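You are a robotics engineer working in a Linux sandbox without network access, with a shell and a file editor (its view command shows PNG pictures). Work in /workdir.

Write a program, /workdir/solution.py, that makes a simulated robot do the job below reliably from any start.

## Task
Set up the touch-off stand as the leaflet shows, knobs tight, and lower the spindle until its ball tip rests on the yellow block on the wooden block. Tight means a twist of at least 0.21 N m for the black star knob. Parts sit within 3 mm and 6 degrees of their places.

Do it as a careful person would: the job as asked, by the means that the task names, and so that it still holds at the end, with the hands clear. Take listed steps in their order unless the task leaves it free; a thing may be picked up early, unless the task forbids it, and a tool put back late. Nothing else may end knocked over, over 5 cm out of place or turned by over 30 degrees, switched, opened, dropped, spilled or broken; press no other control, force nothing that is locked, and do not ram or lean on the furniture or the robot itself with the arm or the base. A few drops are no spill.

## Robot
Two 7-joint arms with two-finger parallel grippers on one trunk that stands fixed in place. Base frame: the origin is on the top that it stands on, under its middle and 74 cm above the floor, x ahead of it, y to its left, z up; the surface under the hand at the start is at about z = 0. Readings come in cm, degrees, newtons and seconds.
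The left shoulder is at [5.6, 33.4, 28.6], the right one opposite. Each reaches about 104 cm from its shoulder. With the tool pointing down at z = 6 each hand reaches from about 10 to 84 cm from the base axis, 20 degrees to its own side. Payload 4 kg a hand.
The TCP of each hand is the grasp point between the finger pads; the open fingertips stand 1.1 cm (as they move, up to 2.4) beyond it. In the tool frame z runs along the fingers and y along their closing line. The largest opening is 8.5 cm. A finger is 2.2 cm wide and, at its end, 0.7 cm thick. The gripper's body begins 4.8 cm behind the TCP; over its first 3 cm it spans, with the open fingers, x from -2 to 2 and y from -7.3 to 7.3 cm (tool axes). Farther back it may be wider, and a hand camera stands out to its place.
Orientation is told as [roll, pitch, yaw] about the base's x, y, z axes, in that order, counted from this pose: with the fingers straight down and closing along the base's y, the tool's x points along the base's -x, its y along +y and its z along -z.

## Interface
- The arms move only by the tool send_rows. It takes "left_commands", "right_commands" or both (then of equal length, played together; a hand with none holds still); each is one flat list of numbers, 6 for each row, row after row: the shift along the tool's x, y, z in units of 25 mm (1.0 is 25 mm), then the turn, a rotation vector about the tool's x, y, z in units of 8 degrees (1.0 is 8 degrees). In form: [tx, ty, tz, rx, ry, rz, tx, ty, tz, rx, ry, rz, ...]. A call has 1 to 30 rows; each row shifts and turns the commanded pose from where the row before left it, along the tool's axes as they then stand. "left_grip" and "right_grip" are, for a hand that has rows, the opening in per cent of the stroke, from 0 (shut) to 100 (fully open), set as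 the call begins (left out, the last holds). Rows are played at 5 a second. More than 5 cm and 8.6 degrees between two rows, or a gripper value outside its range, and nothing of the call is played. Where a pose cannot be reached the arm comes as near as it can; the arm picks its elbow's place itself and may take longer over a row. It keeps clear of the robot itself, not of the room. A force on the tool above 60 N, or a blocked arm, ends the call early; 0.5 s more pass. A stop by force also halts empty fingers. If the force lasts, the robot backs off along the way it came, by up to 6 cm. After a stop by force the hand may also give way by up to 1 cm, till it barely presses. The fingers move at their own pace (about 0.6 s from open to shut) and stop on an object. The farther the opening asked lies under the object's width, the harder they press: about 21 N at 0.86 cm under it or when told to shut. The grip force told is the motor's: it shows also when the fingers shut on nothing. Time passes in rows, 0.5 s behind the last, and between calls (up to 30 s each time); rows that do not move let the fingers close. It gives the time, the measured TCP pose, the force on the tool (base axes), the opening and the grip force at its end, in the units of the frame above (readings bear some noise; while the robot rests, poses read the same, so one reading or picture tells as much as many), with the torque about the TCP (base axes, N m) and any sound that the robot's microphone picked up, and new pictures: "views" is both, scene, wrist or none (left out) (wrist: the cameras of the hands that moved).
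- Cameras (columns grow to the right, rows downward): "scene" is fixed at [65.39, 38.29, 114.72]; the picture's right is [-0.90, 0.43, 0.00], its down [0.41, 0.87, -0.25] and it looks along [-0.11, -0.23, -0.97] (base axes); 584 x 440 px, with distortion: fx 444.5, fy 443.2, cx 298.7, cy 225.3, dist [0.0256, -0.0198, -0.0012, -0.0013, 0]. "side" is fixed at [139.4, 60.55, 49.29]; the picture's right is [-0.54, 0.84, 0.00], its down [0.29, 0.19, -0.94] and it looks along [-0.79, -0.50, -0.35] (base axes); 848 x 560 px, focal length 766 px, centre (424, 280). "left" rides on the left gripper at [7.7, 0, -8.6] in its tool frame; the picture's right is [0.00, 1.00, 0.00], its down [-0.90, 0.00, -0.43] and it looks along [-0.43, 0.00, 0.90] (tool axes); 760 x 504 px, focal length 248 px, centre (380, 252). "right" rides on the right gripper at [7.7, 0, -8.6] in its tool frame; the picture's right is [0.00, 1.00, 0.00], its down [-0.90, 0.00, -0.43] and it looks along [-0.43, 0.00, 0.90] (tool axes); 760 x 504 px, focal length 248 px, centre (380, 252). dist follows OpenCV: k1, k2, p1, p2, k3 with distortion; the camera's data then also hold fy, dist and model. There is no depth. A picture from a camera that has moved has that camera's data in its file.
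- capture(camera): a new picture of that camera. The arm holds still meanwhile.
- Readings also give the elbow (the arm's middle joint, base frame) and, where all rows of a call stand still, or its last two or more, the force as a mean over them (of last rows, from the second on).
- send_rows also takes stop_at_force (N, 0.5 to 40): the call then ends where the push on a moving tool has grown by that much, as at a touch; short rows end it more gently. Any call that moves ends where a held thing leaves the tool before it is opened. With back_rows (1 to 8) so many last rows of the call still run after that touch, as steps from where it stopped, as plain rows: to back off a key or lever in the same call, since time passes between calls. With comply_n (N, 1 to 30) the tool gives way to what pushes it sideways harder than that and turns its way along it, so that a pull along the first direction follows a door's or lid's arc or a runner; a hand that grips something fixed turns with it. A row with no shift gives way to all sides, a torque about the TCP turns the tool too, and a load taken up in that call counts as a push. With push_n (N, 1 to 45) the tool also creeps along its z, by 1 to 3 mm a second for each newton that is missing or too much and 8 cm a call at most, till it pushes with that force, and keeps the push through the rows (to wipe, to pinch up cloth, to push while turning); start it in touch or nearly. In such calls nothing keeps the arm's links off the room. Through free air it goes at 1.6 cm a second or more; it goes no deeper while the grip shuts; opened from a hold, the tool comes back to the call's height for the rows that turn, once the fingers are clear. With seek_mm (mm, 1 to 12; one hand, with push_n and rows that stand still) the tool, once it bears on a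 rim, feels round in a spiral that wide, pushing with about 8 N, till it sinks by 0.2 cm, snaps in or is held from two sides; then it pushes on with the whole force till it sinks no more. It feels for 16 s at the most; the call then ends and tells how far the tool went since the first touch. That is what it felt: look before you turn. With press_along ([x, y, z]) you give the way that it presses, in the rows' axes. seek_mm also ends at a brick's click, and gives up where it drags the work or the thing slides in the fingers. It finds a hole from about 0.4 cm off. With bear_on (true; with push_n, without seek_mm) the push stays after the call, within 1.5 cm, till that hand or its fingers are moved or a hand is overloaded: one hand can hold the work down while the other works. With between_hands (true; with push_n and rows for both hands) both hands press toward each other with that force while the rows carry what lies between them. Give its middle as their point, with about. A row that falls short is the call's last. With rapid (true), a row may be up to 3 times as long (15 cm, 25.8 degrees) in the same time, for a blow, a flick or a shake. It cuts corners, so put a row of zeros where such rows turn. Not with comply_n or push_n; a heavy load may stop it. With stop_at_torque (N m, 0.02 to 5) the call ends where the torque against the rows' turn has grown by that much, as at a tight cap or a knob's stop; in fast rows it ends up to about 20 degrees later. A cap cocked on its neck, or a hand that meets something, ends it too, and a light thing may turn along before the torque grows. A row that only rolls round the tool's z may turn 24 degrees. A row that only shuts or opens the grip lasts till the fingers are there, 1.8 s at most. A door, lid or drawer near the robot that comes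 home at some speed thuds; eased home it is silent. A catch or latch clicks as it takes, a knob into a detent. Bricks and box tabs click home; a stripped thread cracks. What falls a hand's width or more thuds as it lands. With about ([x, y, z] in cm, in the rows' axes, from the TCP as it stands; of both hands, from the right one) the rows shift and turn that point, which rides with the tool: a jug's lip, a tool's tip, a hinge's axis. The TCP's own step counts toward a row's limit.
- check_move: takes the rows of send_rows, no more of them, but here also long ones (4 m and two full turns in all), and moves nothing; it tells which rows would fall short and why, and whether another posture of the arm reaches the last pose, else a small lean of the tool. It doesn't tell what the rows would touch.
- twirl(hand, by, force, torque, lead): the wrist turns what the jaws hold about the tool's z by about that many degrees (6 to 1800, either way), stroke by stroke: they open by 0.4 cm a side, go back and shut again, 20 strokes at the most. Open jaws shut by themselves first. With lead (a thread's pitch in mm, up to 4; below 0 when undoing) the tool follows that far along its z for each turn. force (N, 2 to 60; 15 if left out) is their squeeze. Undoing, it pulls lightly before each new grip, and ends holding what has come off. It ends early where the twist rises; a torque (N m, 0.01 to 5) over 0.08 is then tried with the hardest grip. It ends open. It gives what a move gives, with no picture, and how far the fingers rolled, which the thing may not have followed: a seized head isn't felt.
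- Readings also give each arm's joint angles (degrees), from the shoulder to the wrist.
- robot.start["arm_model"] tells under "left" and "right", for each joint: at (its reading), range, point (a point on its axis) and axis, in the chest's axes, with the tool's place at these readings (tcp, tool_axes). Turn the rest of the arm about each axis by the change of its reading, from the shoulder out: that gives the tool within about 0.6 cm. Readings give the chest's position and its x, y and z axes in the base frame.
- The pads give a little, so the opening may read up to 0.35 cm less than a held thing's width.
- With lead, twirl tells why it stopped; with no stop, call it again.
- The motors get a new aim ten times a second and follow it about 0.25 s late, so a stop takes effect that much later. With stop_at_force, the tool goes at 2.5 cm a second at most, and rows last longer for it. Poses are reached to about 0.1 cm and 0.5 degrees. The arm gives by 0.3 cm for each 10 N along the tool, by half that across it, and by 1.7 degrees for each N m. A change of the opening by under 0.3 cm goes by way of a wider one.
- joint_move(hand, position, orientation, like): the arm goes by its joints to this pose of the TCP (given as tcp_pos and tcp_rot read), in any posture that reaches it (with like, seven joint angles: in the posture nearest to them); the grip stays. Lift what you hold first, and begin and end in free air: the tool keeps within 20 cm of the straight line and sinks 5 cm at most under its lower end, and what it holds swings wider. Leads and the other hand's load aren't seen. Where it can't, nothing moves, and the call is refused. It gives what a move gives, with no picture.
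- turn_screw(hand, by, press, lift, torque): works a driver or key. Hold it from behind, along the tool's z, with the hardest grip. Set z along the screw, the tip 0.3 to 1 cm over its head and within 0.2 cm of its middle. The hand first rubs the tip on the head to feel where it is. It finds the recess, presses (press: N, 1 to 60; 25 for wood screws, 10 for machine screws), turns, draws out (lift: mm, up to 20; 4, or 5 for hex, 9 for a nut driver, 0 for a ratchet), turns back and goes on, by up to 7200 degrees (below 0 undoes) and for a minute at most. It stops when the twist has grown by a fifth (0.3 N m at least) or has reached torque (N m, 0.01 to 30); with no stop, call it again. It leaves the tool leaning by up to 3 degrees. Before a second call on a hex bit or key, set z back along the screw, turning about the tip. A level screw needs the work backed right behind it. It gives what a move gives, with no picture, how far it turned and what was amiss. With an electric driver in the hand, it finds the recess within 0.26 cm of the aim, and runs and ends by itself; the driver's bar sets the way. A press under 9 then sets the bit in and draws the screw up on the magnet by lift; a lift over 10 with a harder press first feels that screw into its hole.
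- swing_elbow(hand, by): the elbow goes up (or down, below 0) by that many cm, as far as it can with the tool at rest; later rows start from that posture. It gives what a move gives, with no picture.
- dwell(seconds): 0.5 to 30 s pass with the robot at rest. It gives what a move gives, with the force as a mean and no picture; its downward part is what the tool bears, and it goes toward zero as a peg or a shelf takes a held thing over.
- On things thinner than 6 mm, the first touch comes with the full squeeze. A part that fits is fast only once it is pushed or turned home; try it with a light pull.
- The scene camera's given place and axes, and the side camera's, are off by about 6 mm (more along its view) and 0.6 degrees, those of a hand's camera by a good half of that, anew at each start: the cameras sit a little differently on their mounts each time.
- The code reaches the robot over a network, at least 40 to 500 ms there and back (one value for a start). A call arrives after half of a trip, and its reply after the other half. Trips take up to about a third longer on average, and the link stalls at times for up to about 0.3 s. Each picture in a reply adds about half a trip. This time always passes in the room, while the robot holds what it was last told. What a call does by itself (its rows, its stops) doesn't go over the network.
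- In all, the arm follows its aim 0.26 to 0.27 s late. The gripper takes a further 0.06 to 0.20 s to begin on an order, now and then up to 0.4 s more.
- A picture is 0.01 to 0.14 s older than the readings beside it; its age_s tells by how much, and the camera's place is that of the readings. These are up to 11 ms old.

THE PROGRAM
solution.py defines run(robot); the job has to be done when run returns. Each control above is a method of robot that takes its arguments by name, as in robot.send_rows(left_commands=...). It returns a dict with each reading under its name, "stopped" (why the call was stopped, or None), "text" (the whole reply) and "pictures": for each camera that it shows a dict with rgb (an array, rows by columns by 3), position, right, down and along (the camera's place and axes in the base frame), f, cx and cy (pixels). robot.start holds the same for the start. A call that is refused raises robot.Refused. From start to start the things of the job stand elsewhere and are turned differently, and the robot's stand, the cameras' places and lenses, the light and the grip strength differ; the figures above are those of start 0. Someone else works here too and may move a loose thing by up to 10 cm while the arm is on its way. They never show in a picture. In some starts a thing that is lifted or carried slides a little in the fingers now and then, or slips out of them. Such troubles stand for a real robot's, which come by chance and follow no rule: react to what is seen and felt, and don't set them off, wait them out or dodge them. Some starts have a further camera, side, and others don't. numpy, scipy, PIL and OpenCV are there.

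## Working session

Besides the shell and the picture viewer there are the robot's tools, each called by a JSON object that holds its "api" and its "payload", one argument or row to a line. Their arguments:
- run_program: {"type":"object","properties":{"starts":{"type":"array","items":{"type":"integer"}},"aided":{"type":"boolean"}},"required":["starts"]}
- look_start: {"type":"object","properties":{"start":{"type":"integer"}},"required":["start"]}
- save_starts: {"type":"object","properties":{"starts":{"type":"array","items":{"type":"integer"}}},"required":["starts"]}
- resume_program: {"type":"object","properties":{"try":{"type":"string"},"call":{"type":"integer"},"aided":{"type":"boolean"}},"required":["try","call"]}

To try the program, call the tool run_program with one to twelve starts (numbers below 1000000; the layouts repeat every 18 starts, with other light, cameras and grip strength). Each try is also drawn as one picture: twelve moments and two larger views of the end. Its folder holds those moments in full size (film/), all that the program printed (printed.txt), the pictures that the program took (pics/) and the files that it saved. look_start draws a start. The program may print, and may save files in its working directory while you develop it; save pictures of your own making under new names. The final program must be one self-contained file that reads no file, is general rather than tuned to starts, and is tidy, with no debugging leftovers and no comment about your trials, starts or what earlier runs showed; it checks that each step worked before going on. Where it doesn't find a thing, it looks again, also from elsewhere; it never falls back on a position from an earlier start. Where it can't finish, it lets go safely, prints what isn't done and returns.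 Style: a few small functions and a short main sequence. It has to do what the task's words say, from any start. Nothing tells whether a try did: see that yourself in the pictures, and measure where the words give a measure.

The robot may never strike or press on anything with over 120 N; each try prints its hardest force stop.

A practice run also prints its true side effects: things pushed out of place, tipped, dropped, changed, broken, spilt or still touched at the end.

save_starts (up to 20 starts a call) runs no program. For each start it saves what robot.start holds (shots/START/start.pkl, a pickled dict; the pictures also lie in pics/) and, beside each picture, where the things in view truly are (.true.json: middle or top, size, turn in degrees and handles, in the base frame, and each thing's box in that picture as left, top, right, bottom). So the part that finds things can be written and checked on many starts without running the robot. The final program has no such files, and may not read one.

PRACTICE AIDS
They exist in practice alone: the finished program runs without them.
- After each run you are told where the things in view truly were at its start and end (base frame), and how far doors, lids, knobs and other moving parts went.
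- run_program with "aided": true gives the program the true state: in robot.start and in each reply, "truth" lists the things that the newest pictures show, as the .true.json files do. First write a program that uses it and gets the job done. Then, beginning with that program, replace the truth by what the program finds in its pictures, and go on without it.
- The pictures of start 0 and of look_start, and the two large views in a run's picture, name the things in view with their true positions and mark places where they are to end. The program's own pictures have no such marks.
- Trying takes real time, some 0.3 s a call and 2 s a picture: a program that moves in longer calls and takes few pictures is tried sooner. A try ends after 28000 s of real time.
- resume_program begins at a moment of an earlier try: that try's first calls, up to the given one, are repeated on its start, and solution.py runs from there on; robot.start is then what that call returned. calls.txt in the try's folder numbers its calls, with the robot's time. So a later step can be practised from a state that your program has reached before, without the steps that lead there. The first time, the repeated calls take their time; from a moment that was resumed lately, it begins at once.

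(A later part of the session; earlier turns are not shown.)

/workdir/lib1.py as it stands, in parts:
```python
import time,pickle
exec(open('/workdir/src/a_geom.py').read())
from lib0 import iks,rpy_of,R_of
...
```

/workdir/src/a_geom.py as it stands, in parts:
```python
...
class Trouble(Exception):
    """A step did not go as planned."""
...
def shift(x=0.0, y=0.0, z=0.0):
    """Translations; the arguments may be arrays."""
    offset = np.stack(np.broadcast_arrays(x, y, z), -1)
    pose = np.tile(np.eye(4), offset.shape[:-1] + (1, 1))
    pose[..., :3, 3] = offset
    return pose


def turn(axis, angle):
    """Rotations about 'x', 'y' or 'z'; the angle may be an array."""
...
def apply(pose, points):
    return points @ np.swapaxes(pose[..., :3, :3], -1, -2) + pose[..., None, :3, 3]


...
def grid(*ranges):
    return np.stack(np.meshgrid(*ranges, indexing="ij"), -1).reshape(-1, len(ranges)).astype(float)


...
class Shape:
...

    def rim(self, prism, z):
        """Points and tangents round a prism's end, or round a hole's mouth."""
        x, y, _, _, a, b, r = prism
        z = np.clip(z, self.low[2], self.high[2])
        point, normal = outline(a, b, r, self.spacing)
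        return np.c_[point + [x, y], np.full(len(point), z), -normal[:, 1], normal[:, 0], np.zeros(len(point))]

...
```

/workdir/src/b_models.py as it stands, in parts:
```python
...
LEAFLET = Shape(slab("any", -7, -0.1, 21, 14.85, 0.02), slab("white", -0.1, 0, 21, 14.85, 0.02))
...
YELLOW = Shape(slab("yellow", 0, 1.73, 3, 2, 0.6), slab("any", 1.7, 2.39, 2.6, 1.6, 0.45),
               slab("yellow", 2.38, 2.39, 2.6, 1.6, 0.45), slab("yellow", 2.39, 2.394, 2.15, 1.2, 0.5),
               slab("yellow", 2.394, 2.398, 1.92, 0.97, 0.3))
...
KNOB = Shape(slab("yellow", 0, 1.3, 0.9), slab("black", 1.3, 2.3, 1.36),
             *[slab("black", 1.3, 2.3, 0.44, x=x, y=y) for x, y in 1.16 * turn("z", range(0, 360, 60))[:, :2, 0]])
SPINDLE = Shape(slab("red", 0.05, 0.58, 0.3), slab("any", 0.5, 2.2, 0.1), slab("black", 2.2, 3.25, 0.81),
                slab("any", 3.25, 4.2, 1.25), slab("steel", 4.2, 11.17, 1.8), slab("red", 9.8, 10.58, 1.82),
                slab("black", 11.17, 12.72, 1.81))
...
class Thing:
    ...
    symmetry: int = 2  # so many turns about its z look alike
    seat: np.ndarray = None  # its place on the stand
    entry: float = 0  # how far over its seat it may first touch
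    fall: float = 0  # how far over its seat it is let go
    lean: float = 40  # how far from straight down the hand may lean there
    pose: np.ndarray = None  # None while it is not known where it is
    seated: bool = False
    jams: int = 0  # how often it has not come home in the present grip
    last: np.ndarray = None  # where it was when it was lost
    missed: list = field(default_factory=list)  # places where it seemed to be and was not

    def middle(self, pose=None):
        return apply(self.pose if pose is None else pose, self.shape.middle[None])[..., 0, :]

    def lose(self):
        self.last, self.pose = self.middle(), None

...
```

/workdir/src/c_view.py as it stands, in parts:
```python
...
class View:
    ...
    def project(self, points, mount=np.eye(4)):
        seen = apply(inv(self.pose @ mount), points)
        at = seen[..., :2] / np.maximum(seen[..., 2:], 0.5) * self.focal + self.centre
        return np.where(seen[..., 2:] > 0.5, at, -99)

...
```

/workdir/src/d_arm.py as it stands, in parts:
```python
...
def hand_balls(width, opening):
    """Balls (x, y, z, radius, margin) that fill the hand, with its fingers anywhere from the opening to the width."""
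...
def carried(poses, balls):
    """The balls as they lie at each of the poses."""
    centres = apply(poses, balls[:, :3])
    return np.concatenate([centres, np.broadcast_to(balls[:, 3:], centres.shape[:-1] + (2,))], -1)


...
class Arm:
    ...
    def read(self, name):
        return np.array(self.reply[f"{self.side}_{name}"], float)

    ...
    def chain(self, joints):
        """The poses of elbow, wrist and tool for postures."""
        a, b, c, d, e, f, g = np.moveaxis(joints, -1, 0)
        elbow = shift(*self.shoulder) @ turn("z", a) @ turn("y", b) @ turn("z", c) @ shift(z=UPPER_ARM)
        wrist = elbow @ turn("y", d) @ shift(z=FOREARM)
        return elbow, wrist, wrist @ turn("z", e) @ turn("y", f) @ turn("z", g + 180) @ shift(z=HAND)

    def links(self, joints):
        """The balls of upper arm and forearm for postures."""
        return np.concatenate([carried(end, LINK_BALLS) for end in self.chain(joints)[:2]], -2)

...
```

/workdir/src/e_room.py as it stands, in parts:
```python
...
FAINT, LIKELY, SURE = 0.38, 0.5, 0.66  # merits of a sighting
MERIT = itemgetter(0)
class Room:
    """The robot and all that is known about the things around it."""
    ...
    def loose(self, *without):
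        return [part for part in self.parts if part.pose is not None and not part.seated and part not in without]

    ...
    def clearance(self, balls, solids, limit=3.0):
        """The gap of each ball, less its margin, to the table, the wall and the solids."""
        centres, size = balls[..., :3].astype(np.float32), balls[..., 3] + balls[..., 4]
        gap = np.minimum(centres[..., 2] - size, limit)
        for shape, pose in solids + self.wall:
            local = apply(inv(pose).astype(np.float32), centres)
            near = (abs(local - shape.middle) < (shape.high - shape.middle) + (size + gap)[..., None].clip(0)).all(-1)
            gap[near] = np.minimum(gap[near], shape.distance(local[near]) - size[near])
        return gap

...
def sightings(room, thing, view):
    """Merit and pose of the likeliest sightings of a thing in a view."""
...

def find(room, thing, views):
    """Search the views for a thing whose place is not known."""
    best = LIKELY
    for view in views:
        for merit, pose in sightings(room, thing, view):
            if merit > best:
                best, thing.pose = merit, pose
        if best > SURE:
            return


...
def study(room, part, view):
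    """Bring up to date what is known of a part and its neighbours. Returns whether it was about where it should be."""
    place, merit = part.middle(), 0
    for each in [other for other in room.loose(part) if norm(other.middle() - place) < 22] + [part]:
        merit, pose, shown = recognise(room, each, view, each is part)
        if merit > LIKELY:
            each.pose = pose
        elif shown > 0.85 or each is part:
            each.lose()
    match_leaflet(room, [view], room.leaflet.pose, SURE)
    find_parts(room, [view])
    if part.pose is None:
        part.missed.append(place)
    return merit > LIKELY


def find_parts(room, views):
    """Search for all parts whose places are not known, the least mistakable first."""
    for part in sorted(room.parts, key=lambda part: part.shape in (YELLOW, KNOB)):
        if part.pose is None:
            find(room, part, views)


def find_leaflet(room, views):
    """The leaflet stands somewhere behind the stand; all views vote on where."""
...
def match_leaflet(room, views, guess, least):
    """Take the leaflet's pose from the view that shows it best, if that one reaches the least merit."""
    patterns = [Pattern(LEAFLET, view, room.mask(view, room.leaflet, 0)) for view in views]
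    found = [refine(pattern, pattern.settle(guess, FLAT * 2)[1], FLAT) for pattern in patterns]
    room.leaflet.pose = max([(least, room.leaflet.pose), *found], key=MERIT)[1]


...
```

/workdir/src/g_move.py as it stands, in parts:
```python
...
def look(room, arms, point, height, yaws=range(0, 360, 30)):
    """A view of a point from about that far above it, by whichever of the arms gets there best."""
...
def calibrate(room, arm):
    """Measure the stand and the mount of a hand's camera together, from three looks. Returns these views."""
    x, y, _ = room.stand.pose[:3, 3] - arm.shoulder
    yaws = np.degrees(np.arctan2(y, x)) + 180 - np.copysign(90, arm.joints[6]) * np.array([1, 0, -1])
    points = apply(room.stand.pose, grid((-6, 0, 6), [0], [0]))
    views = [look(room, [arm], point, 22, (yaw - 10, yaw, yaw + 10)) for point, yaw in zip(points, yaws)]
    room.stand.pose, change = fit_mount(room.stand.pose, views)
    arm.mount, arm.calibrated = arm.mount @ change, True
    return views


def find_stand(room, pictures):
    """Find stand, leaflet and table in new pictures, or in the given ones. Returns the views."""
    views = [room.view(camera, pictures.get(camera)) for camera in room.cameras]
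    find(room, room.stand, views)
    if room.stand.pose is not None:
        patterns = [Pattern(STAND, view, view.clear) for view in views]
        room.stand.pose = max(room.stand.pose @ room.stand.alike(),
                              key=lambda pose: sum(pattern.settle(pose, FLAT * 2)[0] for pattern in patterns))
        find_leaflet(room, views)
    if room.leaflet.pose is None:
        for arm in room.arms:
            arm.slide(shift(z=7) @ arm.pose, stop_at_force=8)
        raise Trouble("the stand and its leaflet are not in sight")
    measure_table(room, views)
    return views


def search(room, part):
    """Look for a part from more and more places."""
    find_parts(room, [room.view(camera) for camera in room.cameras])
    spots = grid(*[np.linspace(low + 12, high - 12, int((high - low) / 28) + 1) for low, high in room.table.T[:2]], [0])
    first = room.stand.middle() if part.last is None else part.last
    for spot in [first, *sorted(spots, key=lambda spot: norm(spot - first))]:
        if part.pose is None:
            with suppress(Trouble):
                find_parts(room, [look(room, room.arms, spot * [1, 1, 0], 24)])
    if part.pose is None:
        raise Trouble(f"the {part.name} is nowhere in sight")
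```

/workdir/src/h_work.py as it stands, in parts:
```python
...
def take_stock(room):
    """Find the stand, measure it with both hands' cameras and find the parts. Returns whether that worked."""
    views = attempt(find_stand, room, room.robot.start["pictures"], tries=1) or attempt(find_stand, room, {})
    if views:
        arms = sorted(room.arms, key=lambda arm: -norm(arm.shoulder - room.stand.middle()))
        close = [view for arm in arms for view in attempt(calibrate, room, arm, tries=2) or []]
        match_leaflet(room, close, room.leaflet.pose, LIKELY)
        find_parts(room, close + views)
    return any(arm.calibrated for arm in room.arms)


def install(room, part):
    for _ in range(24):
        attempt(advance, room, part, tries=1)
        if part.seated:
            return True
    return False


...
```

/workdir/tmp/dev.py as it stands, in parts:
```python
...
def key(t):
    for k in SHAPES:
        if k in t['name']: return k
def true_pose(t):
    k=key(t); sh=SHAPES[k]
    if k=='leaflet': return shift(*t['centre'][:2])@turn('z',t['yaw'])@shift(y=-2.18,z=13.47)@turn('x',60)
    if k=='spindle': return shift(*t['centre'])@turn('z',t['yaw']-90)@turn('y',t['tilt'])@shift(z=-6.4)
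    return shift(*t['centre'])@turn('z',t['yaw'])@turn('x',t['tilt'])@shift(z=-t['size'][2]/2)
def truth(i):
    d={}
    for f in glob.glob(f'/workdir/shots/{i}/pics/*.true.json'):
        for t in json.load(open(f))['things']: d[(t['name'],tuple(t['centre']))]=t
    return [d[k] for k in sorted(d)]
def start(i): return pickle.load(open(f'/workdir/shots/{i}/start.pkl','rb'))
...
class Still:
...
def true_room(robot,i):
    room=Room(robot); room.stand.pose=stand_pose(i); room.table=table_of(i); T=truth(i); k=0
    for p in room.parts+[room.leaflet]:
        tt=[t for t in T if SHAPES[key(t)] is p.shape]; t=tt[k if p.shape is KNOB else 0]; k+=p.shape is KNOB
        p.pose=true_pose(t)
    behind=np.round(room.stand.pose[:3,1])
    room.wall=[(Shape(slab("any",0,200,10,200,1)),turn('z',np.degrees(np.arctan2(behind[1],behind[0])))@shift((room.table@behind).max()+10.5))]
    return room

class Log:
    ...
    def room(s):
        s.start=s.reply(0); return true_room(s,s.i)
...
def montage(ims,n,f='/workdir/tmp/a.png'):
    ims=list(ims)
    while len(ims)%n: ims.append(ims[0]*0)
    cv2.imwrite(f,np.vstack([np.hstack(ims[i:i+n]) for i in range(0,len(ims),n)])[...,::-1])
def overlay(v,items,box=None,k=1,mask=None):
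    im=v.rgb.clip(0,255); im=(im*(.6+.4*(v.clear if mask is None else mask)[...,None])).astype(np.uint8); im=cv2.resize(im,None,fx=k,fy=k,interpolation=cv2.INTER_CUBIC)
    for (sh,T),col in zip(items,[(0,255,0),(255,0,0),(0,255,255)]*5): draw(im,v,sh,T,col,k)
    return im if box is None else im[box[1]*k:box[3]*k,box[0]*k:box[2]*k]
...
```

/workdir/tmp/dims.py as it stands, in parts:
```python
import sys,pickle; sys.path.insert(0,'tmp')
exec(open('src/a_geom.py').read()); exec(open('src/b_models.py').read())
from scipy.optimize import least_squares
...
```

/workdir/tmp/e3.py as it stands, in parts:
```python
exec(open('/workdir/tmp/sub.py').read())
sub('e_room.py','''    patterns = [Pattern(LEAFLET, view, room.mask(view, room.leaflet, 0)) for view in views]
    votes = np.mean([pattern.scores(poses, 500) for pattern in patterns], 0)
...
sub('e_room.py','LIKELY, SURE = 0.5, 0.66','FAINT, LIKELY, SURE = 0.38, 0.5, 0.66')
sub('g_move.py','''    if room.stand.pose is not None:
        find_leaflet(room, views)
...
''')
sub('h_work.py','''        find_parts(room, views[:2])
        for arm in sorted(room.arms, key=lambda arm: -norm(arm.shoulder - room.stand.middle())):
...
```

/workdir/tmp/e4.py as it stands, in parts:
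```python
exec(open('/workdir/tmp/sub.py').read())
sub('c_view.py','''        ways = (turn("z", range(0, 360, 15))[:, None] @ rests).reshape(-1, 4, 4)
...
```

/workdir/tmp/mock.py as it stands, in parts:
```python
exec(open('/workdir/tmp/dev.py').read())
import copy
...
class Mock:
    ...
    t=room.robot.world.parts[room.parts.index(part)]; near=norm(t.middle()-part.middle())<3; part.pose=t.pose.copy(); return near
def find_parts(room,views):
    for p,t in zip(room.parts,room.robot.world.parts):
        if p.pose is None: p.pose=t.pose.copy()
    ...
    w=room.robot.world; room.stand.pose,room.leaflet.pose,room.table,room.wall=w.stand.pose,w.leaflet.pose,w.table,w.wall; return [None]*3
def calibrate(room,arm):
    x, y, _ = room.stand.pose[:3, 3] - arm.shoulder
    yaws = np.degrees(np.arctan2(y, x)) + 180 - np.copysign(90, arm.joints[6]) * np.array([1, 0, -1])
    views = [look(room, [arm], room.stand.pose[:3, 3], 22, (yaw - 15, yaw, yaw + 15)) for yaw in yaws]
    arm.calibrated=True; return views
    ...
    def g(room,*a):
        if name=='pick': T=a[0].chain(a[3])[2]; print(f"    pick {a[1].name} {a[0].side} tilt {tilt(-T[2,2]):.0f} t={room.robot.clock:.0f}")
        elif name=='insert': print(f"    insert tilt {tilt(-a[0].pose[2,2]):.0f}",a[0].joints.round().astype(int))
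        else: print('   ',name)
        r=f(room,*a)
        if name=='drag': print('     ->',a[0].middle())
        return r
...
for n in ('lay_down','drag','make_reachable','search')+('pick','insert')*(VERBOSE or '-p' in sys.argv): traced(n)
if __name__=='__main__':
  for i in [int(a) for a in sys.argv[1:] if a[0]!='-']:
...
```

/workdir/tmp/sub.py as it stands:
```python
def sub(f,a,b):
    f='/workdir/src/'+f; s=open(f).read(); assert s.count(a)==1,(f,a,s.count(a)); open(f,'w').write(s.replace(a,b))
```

View /workdir/tmp/a.png

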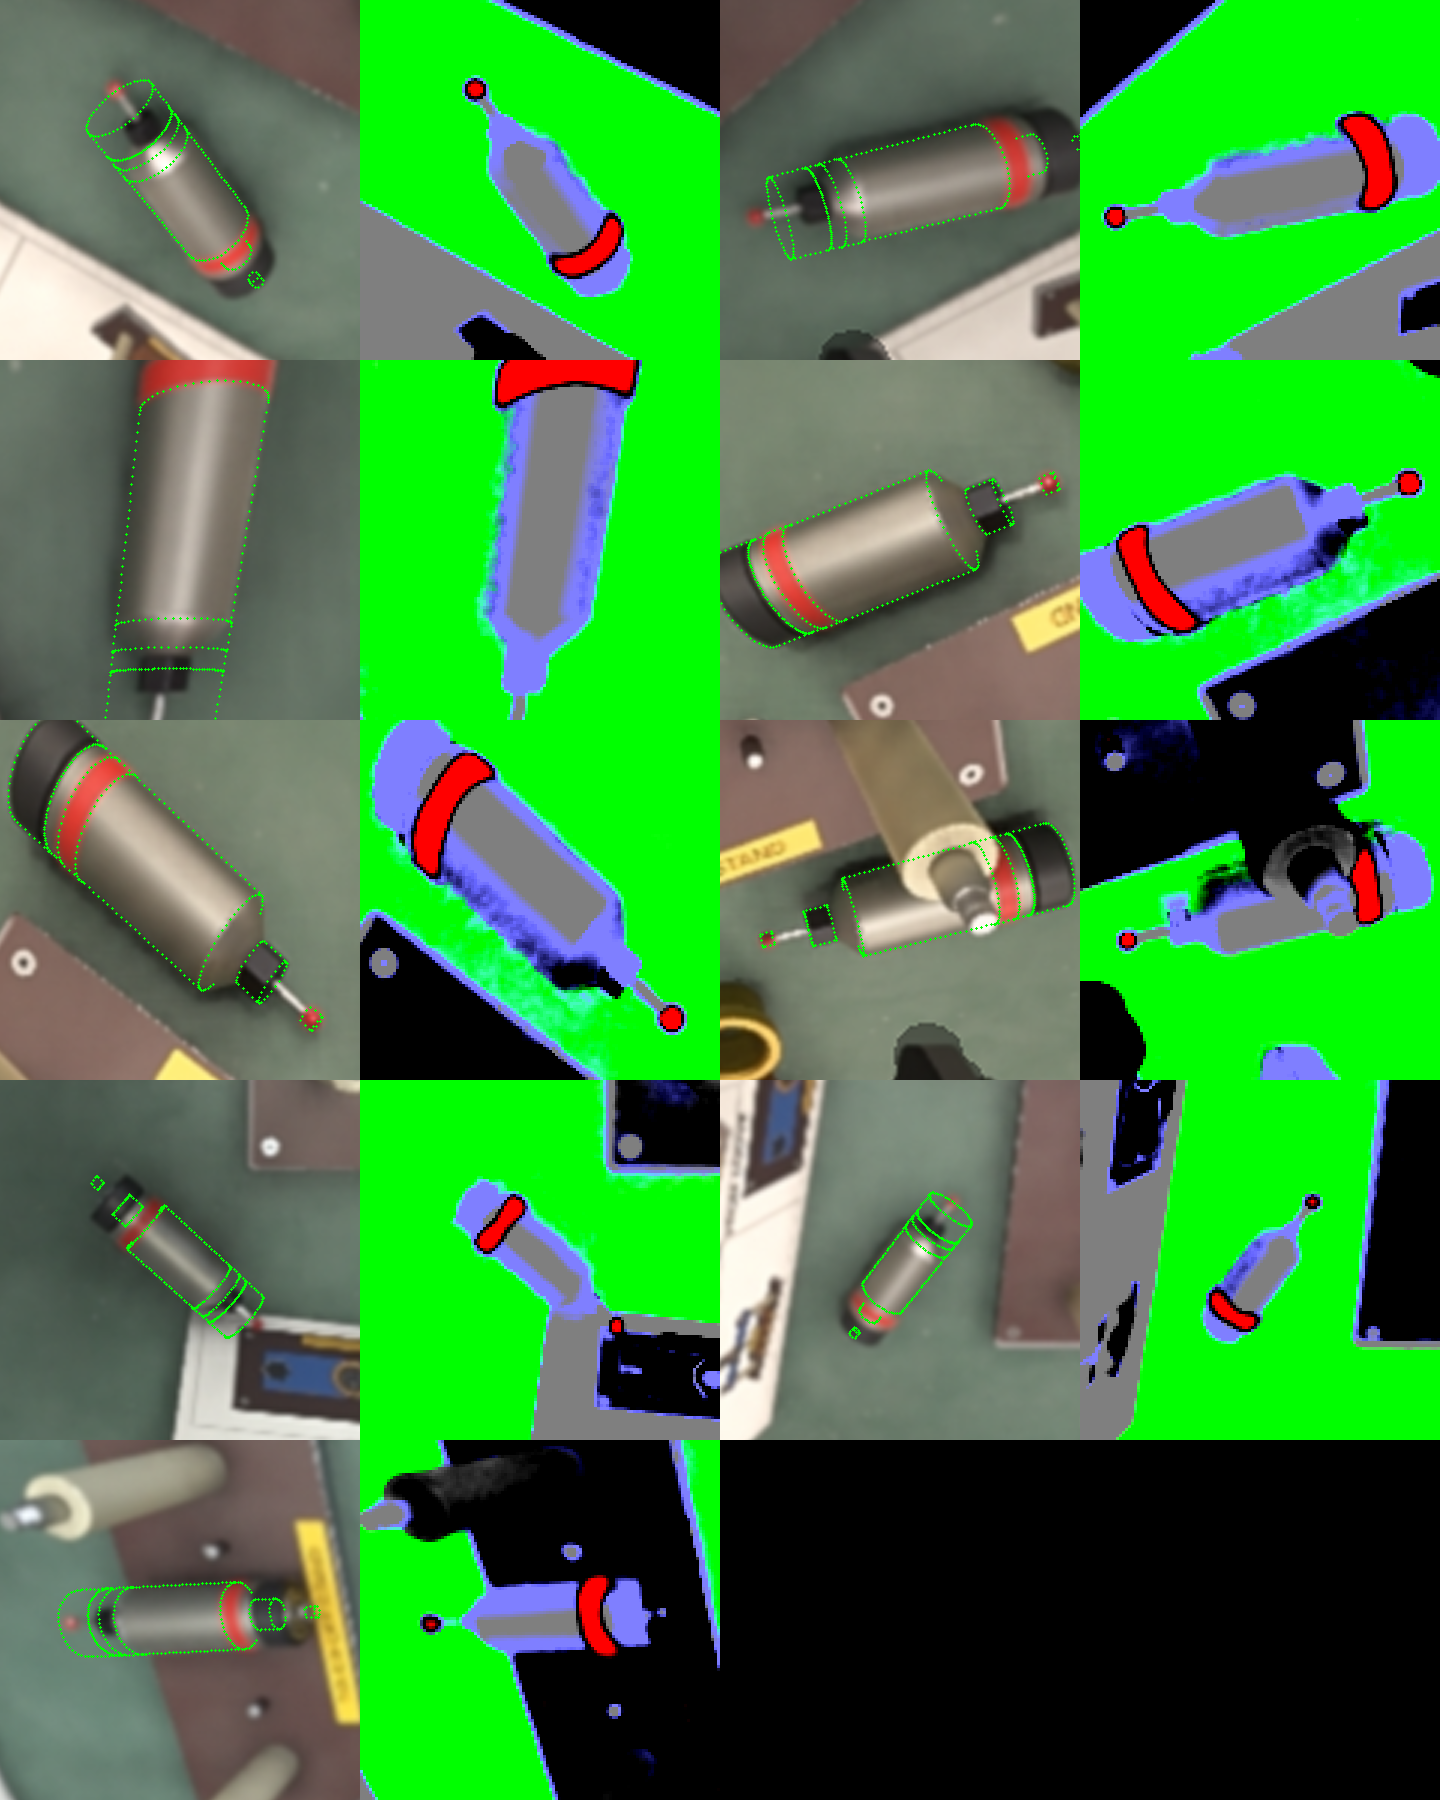

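```bash
cd /workdir; export OMP_NUM_THREADS=1 OPENBLAS_NUM_THREADS=1; cat > tmp/e5.py <<'E'
exec(open('/workdir/tmp/sub.py').read())
sub('e_room.py','''def find(room, thing, views):
    """Search the views for a thing whose place is not known."""
    best = LIKELY
    for view in views:
        for merit, pose in sightings(room, thing, view):
            if merit > best:
                best, thing.pose = merit, pose
        if best > SURE:
            return
''','''def find(room, things, views, least=LIKELY):
    """Search the views for those things whose places are not known. Of two at one spot, the better sighting wins."""
    def claim(least):
        for merit, thing, pose in sorted(found, key=MERIT, reverse=True):
            if merit > least and thing.pose is None and not any(other.covers(thing.middle(pose)) for other in things):
                thing.pose = pose

    found = []
    for view, thing in itertools.product(views, sorted(things, key=lambda thing: thing.shape is KNOB)):
        if thing.pose is None:
            found += [(merit, thing, pose) for merit, pose in sightings(room, thing, view)]
            claim(SURE + 0.04)
    claim(least)
''')
sub('e_room.py','''def find_parts(room, views):
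    """Search for all parts whose places are not known, the least mistakable first."""
    for part in sorted(room.parts, key=lambda part: part.shape in (YELLOW, KNOB)):
        if part.pose is None:
            find(room, part, views)


''','')
sub('b_models.py','''    def lose(self):''','''    def covers(self, point):
        """Whether a point lies in the thing or hard by it."""
        return self.pose is not None and self.shape.boxes(apply(inv(self.pose), point[None]), 1.1)[0]

    def lose(self):''')
sub('a_geom.py','''    def rim(self, prism, z):''','''    def boxes(self, points, margin):
        """Whether points lie within a margin of the shape's box."""
        return (abs(points - self.middle) < self.high - self.middle + margin).all(-1)

    def rim(self, prism, z):''')
sub('e_room.py','''(abs(local - shape.middle) < (shape.high - shape.middle) + (size + gap)[..., None].clip(0)).all(-1)''','''shape.boxes(local, (size + gap)[..., None].clip(0))''')
sub('e_room.py','find_parts(room, [view])','find(room, room.parts, [view])')
sub('g_move.py','find(room, room.stand, views)','find(room, [room.stand], views)')
sub('h_work.py','find_parts(room, close + views)','find(room, room.parts, close + views)')
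s=open('/workdir/src/g_move.py').read(); i=s.index('def search(')
s=s[:i]+'''def search(room, part):
    """Look for a part from more and more places, first around where it was lost."""
    spots = grid(*[np.linspace(low + 12, high - 12, int((high - low) / 28) + 1) for low, high in room.table.T[:2]], [0])
    first = room.stand.middle() if part.last is None else part.last
    views = [room.view(camera) for camera in room.cameras]
    find(room, room.parts, views)
    for spot in [first, *sorted(spots, key=lambda spot: norm(spot - first))]:
        if part.pose is None:
            with suppress(Trouble):
                views.append(look(room, room.arms, spot * [1, 1, 0], 24))
                find(room, room.parts, views[-1:])
    if part.pose is None:
        for other in room.loose():
            other.lose()
        find(room, room.parts, views, FAINT)
        part.searches += 1
        raise Trouble(f"the {part.name} is hard to find")
'''
open('/workdir/src/g_move.py','w').write(s)
sub('b_models.py','''    last: np.ndarray = None''','''    searches: int = 0  # how often the whole table was searched for it in vain
    last: np.ndarray = None''')
sub('h_work.py','''        if part.seated:
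            return True
    return False
''','''        if part.seated or part.searches > 1:
            break
    return part.seated
''')
E
python3 tmp/e5.py
python3 - <<'E'
s=open('/workdir/tmp/dev.py').read()
s=s.replace("p.pose=true_pose(t)\n","p.pose=true_pose(t)\n        if p.shape is SPINDLE and i%18 in (0,1,14): p.pose=p.pose@shift(z=6.4)@turn('x',180)@shift(z=-6.4)\n")
open('/workdir/tmp/dev.py','w').write(s)
s=open('/workdir/tmp/mock.py').read()
s=s.replace("def find_parts(room,views):","def find(room,things,views,least=0):").replace("def calibrate(room,arm):","def match_leaflet(*a): pass\ndef calibrate(room,arm):")
s=s.replace("views = [look(room, [arm], room.stand.pose[:3, 3], 22, (yaw - 15, yaw, yaw + 15)) for yaw in yaws]","points = apply(room.stand.pose, grid((-6, 0, 6), [0], [0]))\n    views = [look(room, [arm], point, 22, (yaw - 10, yaw, yaw + 10)) for point, yaw in zip(points, yaws)]")
open('/workdir/tmp/mock.py','w').write(s)
E
(timeout 570 python3 tmp/mock.py -p 12 17 9 > tmp/o1.txt 2>&1 &) ; time timeout 570 python3 tmp/mock.py -p 8 1 0 > tmp/o2.txt 2>&1; while pgrep -f mock.py >/dev/null; do sleep 2; done; cat tmp/o1.txt tmp/o2.txt
```

```text
start 12
    pick wooden block left tilt 7 t=42
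    insert tilt 8 [-30  25   0  91   4  58 -33]
    pick yellow block left tilt 7 t=86
    insert tilt 7 [-30  26   0  92   5  56 -33]
    pick bridge left tilt 52 t=125
    lay_down
    pick bridge left tilt 7 t=165
    insert tilt 7 [-30  25   0  91   4  58 -33]
    pick first knob left tilt 0 t=202
    insert tilt 0 [-24  39   0  60   0  81  51]
    pick second knob left tilt 0 t=413
    insert tilt 0 [-34  19   0  95   0  67  56]
    pick bushing left tilt 0 t=621
    insert tilt 0 [-28  29   0  81   0  70 -13]
    pick spindle right tilt 37 t=656
the right arm finds no way
    pick spindle right tilt 38 t=658
the right arm finds no way
    pick spindle right tilt 52 t=658
the right arm finds no way
    pick spindle right tilt 45 t=658
the right arm finds no way
    pick spindle right tilt 45 t=658
    insert tilt 45 [ 44  18   0 108   7   9  -7]
The stand is set up and the spindle rests on the block.
  clock 711 hops 34 pics 29 cpu 44
start 17
    pick wooden block right tilt 7 t=39
    insert tilt 7 [55 32  0 78 -7 65 58]
    pick yellow block left tilt 0 t=84
    insert tilt 0 [-35  20   0 101   0  59 -35]
    pick bridge left tilt 15 t=128
    insert tilt 15 [-45  10   0 114  15  46 -54]
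    pick first knob right tilt 0 t=166
    insert tilt 0 [45 44  0 52  0 85 30]
    pick second knob right tilt 0 t=381
    insert tilt 0 [59 28  0 80  0 72 -1]
    pick bushing right tilt 0 t=589
    insert tilt 0 [51 35  0 71  0 74 36]
    pick spindle right tilt 27 t=624
the right arm finds no way
    pick spindle right tilt 27 t=624
the right arm finds no way
    pick spindle right tilt 0 t=624
the right arm finds no way
    insert tilt 90 [   8   62   23   71   59   97 -129]
The stand is set up and the spindle rests on the block.
  clock 676 hops 35 pics 27 cpu 47
start 9
    pick wooden block left tilt 8 t=44
    insert tilt 8 [ -59   15    0  106    4   65 -151]
    pick yellow block right tilt 23 t=87
    insert tilt 23 [51 31  0 88 18 77 44]
    pick bridge right tilt 0 t=133
    insert tilt 0 [ 63  21   0  97   0  62 -27]
    pick first knob left tilt 0 t=170
    insert tilt 0 [-45  -1   0 118   0  62 -60]
    pick second knob left tilt 0 t=385
    insert tilt 0 [-62  18   0  96   0  66 -62]
    pick bushing left tilt 8 t=594
    insert tilt 8 [-53  14   0 104  -3  69 -21]
    pick spindle right tilt 15 t=627
    insert tilt 75 [ 26  45   0  91  55 101  36]
The stand is set up and the spindle rests on the block.
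  clock 680 hops 32 pics 27 cpu 15
real	9m30.021s
user	7m59.542s
sys	0m45.506s
```

```bash
cd /workdir; export OMP_NUM_THREADS=1 OPENBLAS_NUM_THREADS=1; cat > tmp/t32.py <<'E'
import sys
exec(open('/workdir/tmp/mock.py').read().replace("__name__=='__main__'","False"))
_route=route
def route(room,arm,goal,barred):
    w=_route(room,arm,goal,barred)
    if not len(w):
        balls, other = hand_balls(arm.opening, arm.opening), room.other(arm)
        if arm.part: balls = np.vstack([balls, carried(inv(arm.grip.pose), arm.part.shape.balls())])
        solids = room.solids(arm.part) + arm.solids(arm.joints)[:1] + other.solids(other.joints)
        for q in (arm.joints,goal):
            every = np.concatenate([carried(arm.chain(q)[2], balls), arm.links(q) - [0, 0, 0, 0, 1]], 0); g=room.clearance(every,solids)
            print('   q',q.round(),arm.chain(q)[2][:3,3],'gap',g.min(),g.argmin(),len(balls),every[g.argmin()],'low',every[:len(balls),2].min())
    return w
for i in map(int,sys.argv[1:]):
    m=Mock(i); room=Room(m); take_stock(room)
    for p,t in list(zip(room.parts,m.world.parts))[:6]: p.seated=True; p.pose=t.pose=room.stand.pose@p.seat
    print(i,room.parts[6].middle(),room.parts[6].pose[:3,2],room.leaflet.pose[:3,3]); install(room,room.parts[6])
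E
(timeout 200 python3 -u tmp/mock.py -p 8 > tmp/o1.txt 2>&1 &) ; time timeout 200 python3 -u tmp/t32.py 12 17; while pgrep -f mock.py >/dev/null; do sleep 2; done; cat tmp/o1.txt
```

```text
12 [13.31 15.59  1.8 ] [-0.92  0.39  0.  ] [ 55.54 -17.92  13.47]
   q [ 12. -10.   0.  55.   0. 108.  84.] [ 34.34 -26.98  64.67] gap 1.9807662963867188 52 52 [ -1.15 -34.52  70.01   6.     0.5 ] low 61.83703725445572
   q [ 91.  55.  24.  74. -46.  88. 149.] [10.1  16.96 10.68] gap 0.4079866409301758 50 52 [-3.91 22.91 30.52  5.5   1.  ] low 9.559775991768628
the right arm finds no way
   q [ 12. -10.   0.  55.   0. 108.  84.] [ 34.34 -26.98  64.67] gap 1.9807662963867188 52 52 [ -1.15 -34.52  70.01   6.     0.5 ] low 61.83703725445572
   q [ 91.  55.  24.  74. -46.  88. -31.] [10.1  16.96 10.68] gap 0.4079866409301758 50 52 [-3.91 22.91 30.52  5.5   1.  ] low 9.559775991768642
the right arm finds no way
   q [ 12. -10.   0.  55.   0. 108.  84.] [ 34.34 -26.98  64.67] gap 1.9807662963867188 52 52 [ -1.15 -34.52  70.01   6.     0.5 ] low 61.83703725445572
   q [127.  71. -49.  64.  -0.  84. 117.] [ 9.91 17.04 10.48] gap 0.949800968170166 34 52 [ 4.95 25.12 15.52  1.2   0.3 ] low 9.354682222065831
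the right arm finds no way
   q [ 12. -10.   0.  55.   0. 108.  84.] [ 34.34 -26.98  64.67] gap 1.9807662963867188 52 52 [ -1.15 -34.52  70.01   6.     0.5 ] low 61.83703725445572
   q [127.  67. -50.  69.   5.  79. -67.] [10.   17.   10.59] gap 1.0657296180725098 61 52 [-16.58   0.8   43.86   6.     0.5 ] low 9.454271350392776
the right arm finds no way
   q [ 12. -10.   0.  55.   0. 108.  84.] [ 34.34 -26.98  64.67] gap 1.9807662963867188 52 52 [ -1.15 -34.52  70.01   6.     0.5 ] low 61.83703725445572
   q [ 84.  67.  50.  69. -66. 108. -21.] [10.   17.   10.59] gap 1.2059059143066406 17 52 [ 5.7 24.8 16.6  1.2  0.3] low 9.454271350392784
the right arm finds no way
   q [ 12. -10.   0.  55.   0. 108.  84.] [ 34.34 -26.98  64.67] gap 1.9807662963867188 52 52 [ -1.15 -34.52  70.01   6.     0.5 ] low 61.83703725445572
   q [ 84.  67.  50.  69. -66. 108. 159.] [10.   17.   10.59] gap 1.2059059143066406 34 52 [ 5.7 24.8 16.6  1.2  0.3] low 9.454271350392792
the right arm finds no way
   q [ 12. -10.   0.  55.   0. 108.  84.] [ 34.34 -26.98  64.67] gap 1.9807662963867188 52 52 [ -1.15 -34.52  70.01   6.     0.5 ] low 61.83703725445572
   q [126.  81. -46.  49.  -9. 100. 122.] [ 7.89 17.9  10.49] gap 0.5338053703308105 33 52 [ 3.56 25.87 12.68  1.2   0.3 ] low 9.447814525662377
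the right arm finds no way
17 [-0.1  12.89  1.8 ] [-0.09  1.    0.  ] [ 41.65 -19.57  13.47]
   q [ 12. -10.   0.  55.   0. 108.  85.] [ 34.34 -26.98  64.67] gap 1.9807662963867188 52 52 [ -1.15 -34.52  70.01   6.     0.5 ] low 61.840271532850764
   q [ 94.  56.  24.  62. -26.  92.  26.] [-0.84 16.34 11.42] gap 0.5222225189208984 51 52 [-9.24 27.5  39.04  6.    1.  ] low 9.215991603764815
the right arm finds no way
   q [ 12. -10.   0.  55.   0. 108.  85.] [ 34.34 -26.98  64.67] gap 1.9807662963867188 52 52 [ -1.15 -34.52  70.01   6.     0.5 ] low 61.840271532850764
   q [  94.   56.   24.   62.  -26.   92. -154.] [-0.84 16.34 11.42] gap 0.5222225189208984 51 52 [-9.24 27.5  39.04  6.    1.  ] low 9.215991603764811
the right arm finds no way
   q [ 12. -10.   0.  55.   0. 108.  85.] [ 34.34 -26.98  64.67] gap 1.9807662963867188 52 52 [ -1.15 -34.52  70.01   6.     0.5 ] low 61.840271532850764
   q [ 82.  60.  53.  69. -49.  94.  41.] [-0.96 17.51 11.49] gap 1.3859243392944336 20 52 [-2.78 26.45 24.24  2.4   0.6 ] low 9.352769677529231
the right arm finds no way
   q [ 12. -10.   0.  55.   0. 108.  85.] [ 34.34 -26.98  64.67] gap 1.9807662963867188 52 52 [ -1.15 -34.52  70.01   6.     0.5 ] low 61.840271532850764
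   q [ 79.  41.  30.  91. -24.  54.  22.] [-0.47 17.08 10.91] gap 1.3660717010498047 20 52 [ 1.35 22.76 25.41  2.4   0.6 ] low 10.111065854824561
the right arm finds no way
start 8
    pick wooden block right tilt 8 t=40
    insert tilt 8 [25 37  0 71 -3 66 26]
    pick yellow block left tilt 0 t=82
    insert tilt 0 [-38  63   0  18   0  98 -38]
    pick bridge left tilt 8 t=125
    insert tilt 7 [-41  54   0  37   5  84 -41]
    make_reachable
no grip suits the first knob as it lies
    make_reachable
no grip suits the first knob as it lies
    make_reachable
no grip suits the first knob as it lies
    make_reachable
no grip suits the first knob as it lies
    make_reachable
no grip suits the first knob as it lies
    make_reachable
no grip suits the first knob as it lies
    make_reachable
no grip suits the first knob as it lies
    make_reachable
no grip suits the first knob as it lies
    make_reachable
real	1m16.554s
user	1m14.077s
sys	0m0.617s
```

```bash
cd /workdir; python3 - <<'E'
import cv2,numpy as np
ims=[cv2.imread(f'shots/{i}/pics/000_scene.png') for i in (8,12,17,26)]
cv2.imwrite('tmp/a.png',cv2.resize(np.vstack([np.hstack(ims[:2]),np.hstack(ims[2:])]),None,fx=1.5,fy=1.5,interpolation=cv2.INTER_CUBIC))
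E
```

```text
(no output)
```

View /workdir/tmp/a.png

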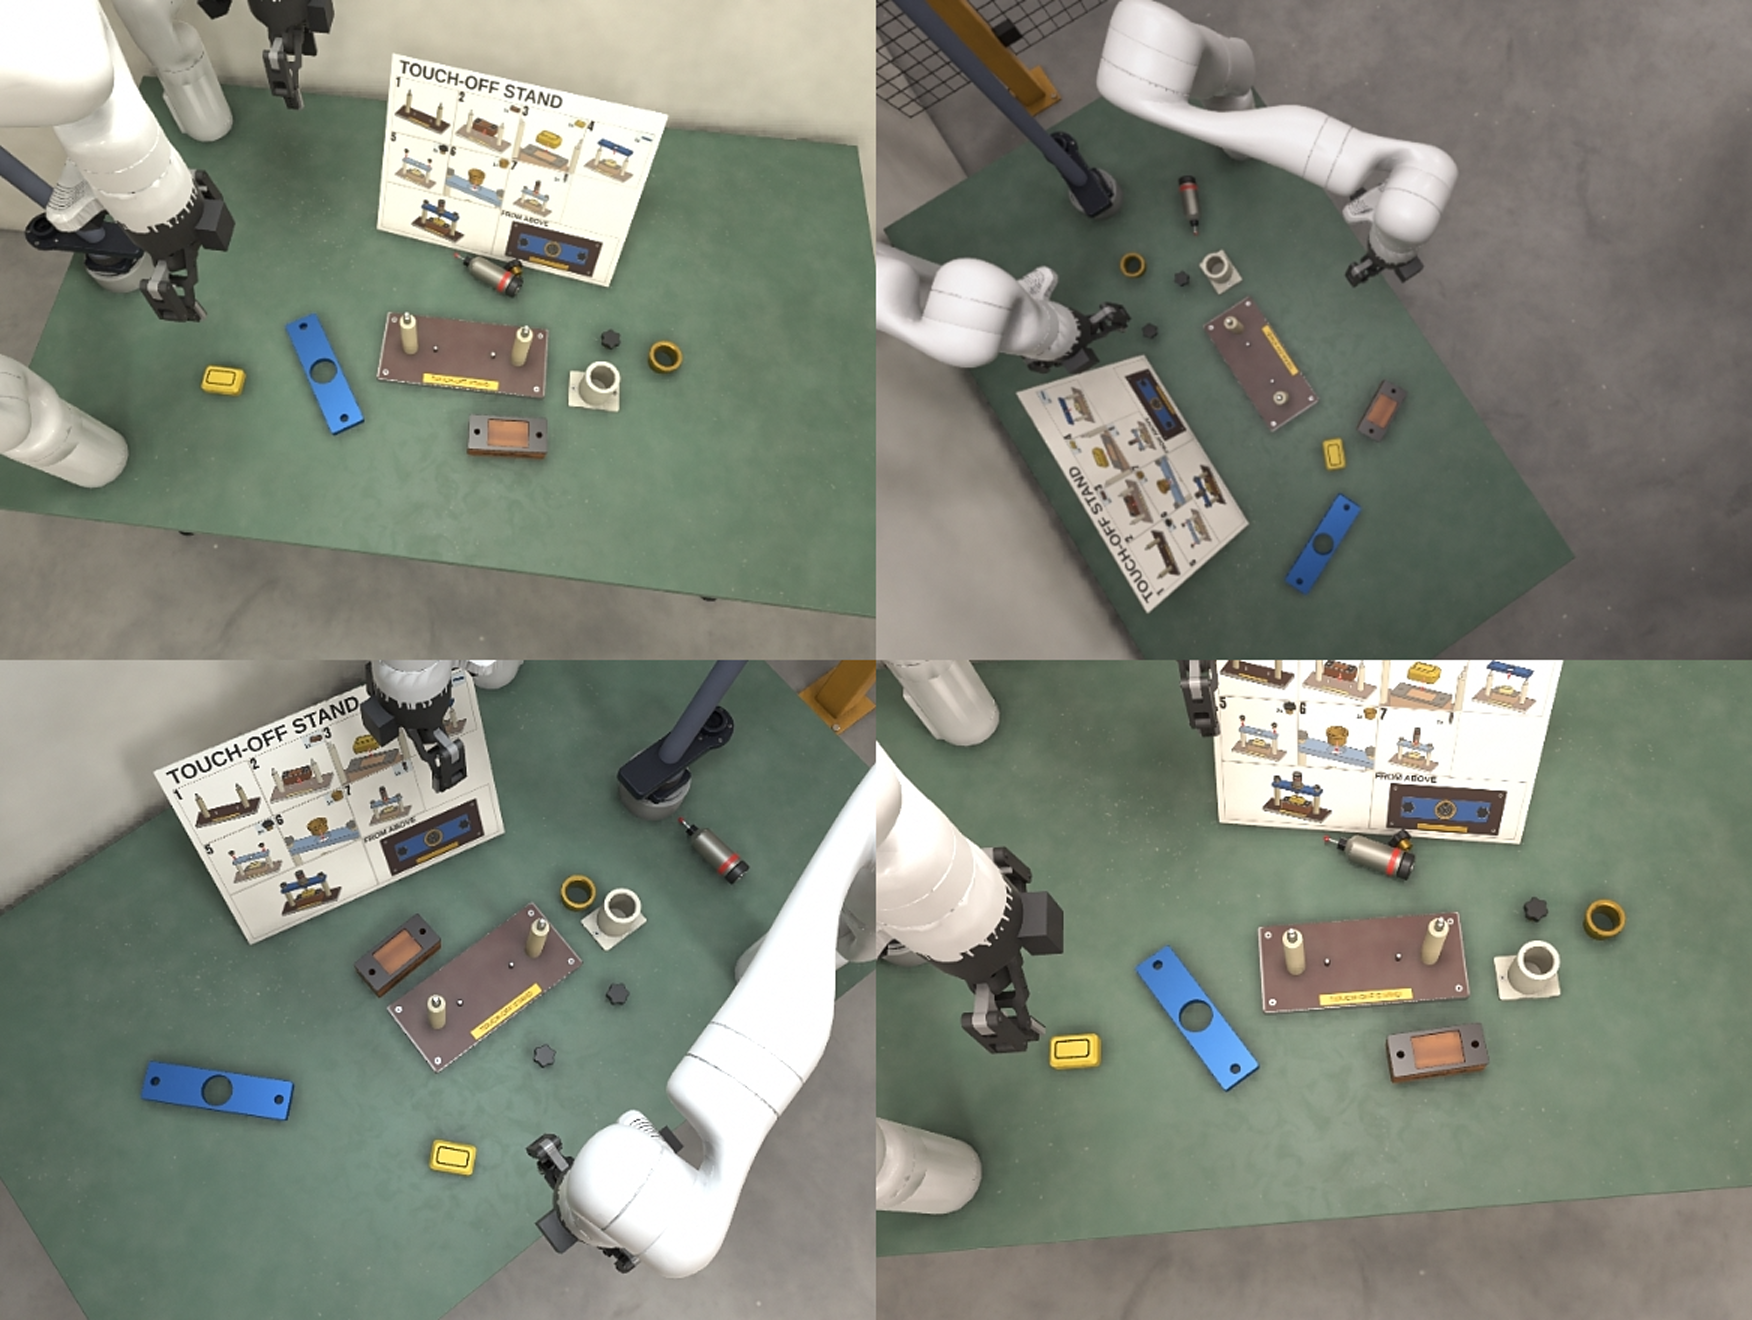

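```bash
cd /workdir; export OMP_NUM_THREADS=1 OPENBLAS_NUM_THREADS=1; cat > tmp/t33.py <<'E'
exec(open('/workdir/tmp/dev.py').read())
ims=[]
for i in (8,26,44,62):
    room=true_room(Still(i),i); k=room.parts[3]; sp=room.parts[6]; L=room.leaflet.pose
    print(i,[t for t in truth(i) if key(t) in('leaflet','spindle') or t['tilt']>5])
    F=L@shift(y=-14.85)@turn('x',-60); print('foot',F[:3,3],'knob',apply(inv(F),k.middle()[None]),'spindle',apply(inv(F)@sp.pose,np.array([[0,0,0],[0,0,6.4],[0,0,12.7]])))
    for c in room.cameras:
        v=room.view(c,room.robot.start['pictures'][c]); p=v.project(k.middle()[None])[0].astype(int)
        if 35<p[0]<v.rgb.shape[1]-35 and 35<p[1]<v.rgb.shape[0]-35:
            v.rgb=255*(v.rgb/255).clip(0)**.7; ims.append(overlay(v,[(LEAFLET,L)],(p[0]-35,p[1]-35,p[0]+35,p[1]+35),6))
montage(ims,4)
E
python3 tmp/t33.py
```

```text
8 [{'name': 'bench spindle', 'centre': [62.1, 6.0, 1.8], 'size': [3.7, 3.7, 12.8], 'yaw': 65.0, 'tilt': 90, 'foot_top_z': [-0.7, 4.3], 'box': [336, 284, 367, 333]}, {'name': 'black star knob', 'centre': [67.0, 7.2, 1.5], 'size': [3.2, 3.0, 2.4], 'yaw': -152.0, 'tilt': 91, 'foot_top_z': [-0.6, 3.7], 'box': [354, 315, 368, 330]}, {'name': 'touch-off leaflet', 'centre': [64.2, 19.1, 13.3], 'size': [42.0, 19.3, 26.5], 'yaw': -9.0, 'tilt': 0, 'foot_top_z': [0.0, 26.5], 'box': [359, 216, 543, 449]}]
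foot [62.7   9.61  0.61] knob [[ 4.66 -1.75  0.89]] spindle [[-6.18 -1.9   1.19]
 [-0.02 -3.66  1.19]
 [ 6.03 -5.4   1.19]]
26 [{'name': 'bench spindle', 'centre': [62.1, 6.0, 1.8], 'size': [3.7, 3.7, 12.8], 'yaw': 65.0, 'tilt': 90, 'foot_top_z': [-0.7, 4.3], 'box': [335, 256, 372, 316]}, {'name': 'black star knob', 'centre': [67.0, 7.2, 1.5], 'size': [3.2, 3.0, 2.4], 'yaw': -152.0, 'tilt': 91, 'foot_top_z': [-0.6, 3.7], 'box': [357, 295, 374, 312]}, {'name': 'touch-off leaflet', 'centre': [64.2, 19.1, 13.3], 'size': [42.0, 19.3, 26.5], 'yaw': -9.0, 'tilt': 0, 'foot_top_z': [0.0, 26.5], 'box': [363, 169, 648, 452]}]
foot [62.7   9.61  0.61] knob [[ 4.66 -1.75  0.89]] spindle [[-6.18 -1.9   1.19]
 [-0.02 -3.66  1.19]
 [ 6.03 -5.4   1.19]]
44 [{'name': 'bench spindle', 'centre': [62.1, 6.0, 1.8], 'size': [3.7, 3.7, 12.8], 'yaw': 65.0, 'tilt': 90, 'foot_top_z': [-0.7, 4.3], 'box': [321, 250, 355, 307]}, {'name': 'black star knob', 'centre': [67.0, 7.2, 1.5], 'size': [3.2, 3.0, 2.4], 'yaw': -152.0, 'tilt': 91, 'foot_top_z': [-0.6, 3.7], 'box': [341, 287, 357, 303]}, {'name': 'touch-off leaflet', 'centre': [64.2, 19.1, 13.3], 'size': [42.0, 19.3, 26.5], 'yaw': -9.0, 'tilt': 0, 'foot_top_z': [0.0, 26.5], 'box': [348, 168, 570, 437]}]
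foot [62.7   9.61  0.61] knob [[ 4.66 -1.75  0.89]] spindle [[-6.18 -1.9   1.19]
 [-0.02 -3.66  1.19]
 [ 6.03 -5.4   1.19]]
62 [{'name': 'bench spindle', 'centre': [62.1, 6.0, 1.8], 'size': [3.7, 3.7, 12.8], 'yaw': 65.0, 'tilt': 90, 'foot_top_z': [-0.7, 4.3], 'box': [360, 271, 392, 319]}, {'name': 'black star knob', 'centre': [67.0, 7.2, 1.5], 'size': [3.2, 3.0, 2.4], 'yaw': -152.0, 'tilt': 91, 'foot_top_z': [-0.6, 3.7], 'box': [378, 302, 391, 316]}, {'name': 'touch-off leaflet', 'centre': [64.2, 19.1, 13.3], 'size': [42.0, 19.3, 26.5], 'yaw': -9.0, 'tilt': 0, 'foot_top_z': [0.0, 26.5], 'box': [380, 204, 579, 459]}]
foot [62.7   9.61  0.61] knob [[ 4.66 -1.75  0.89]] spindle [[-6.18 -1.9   1.19]
 [-0.02 -3.66  1.19]
 [ 6.03 -5.4   1.19]]
```

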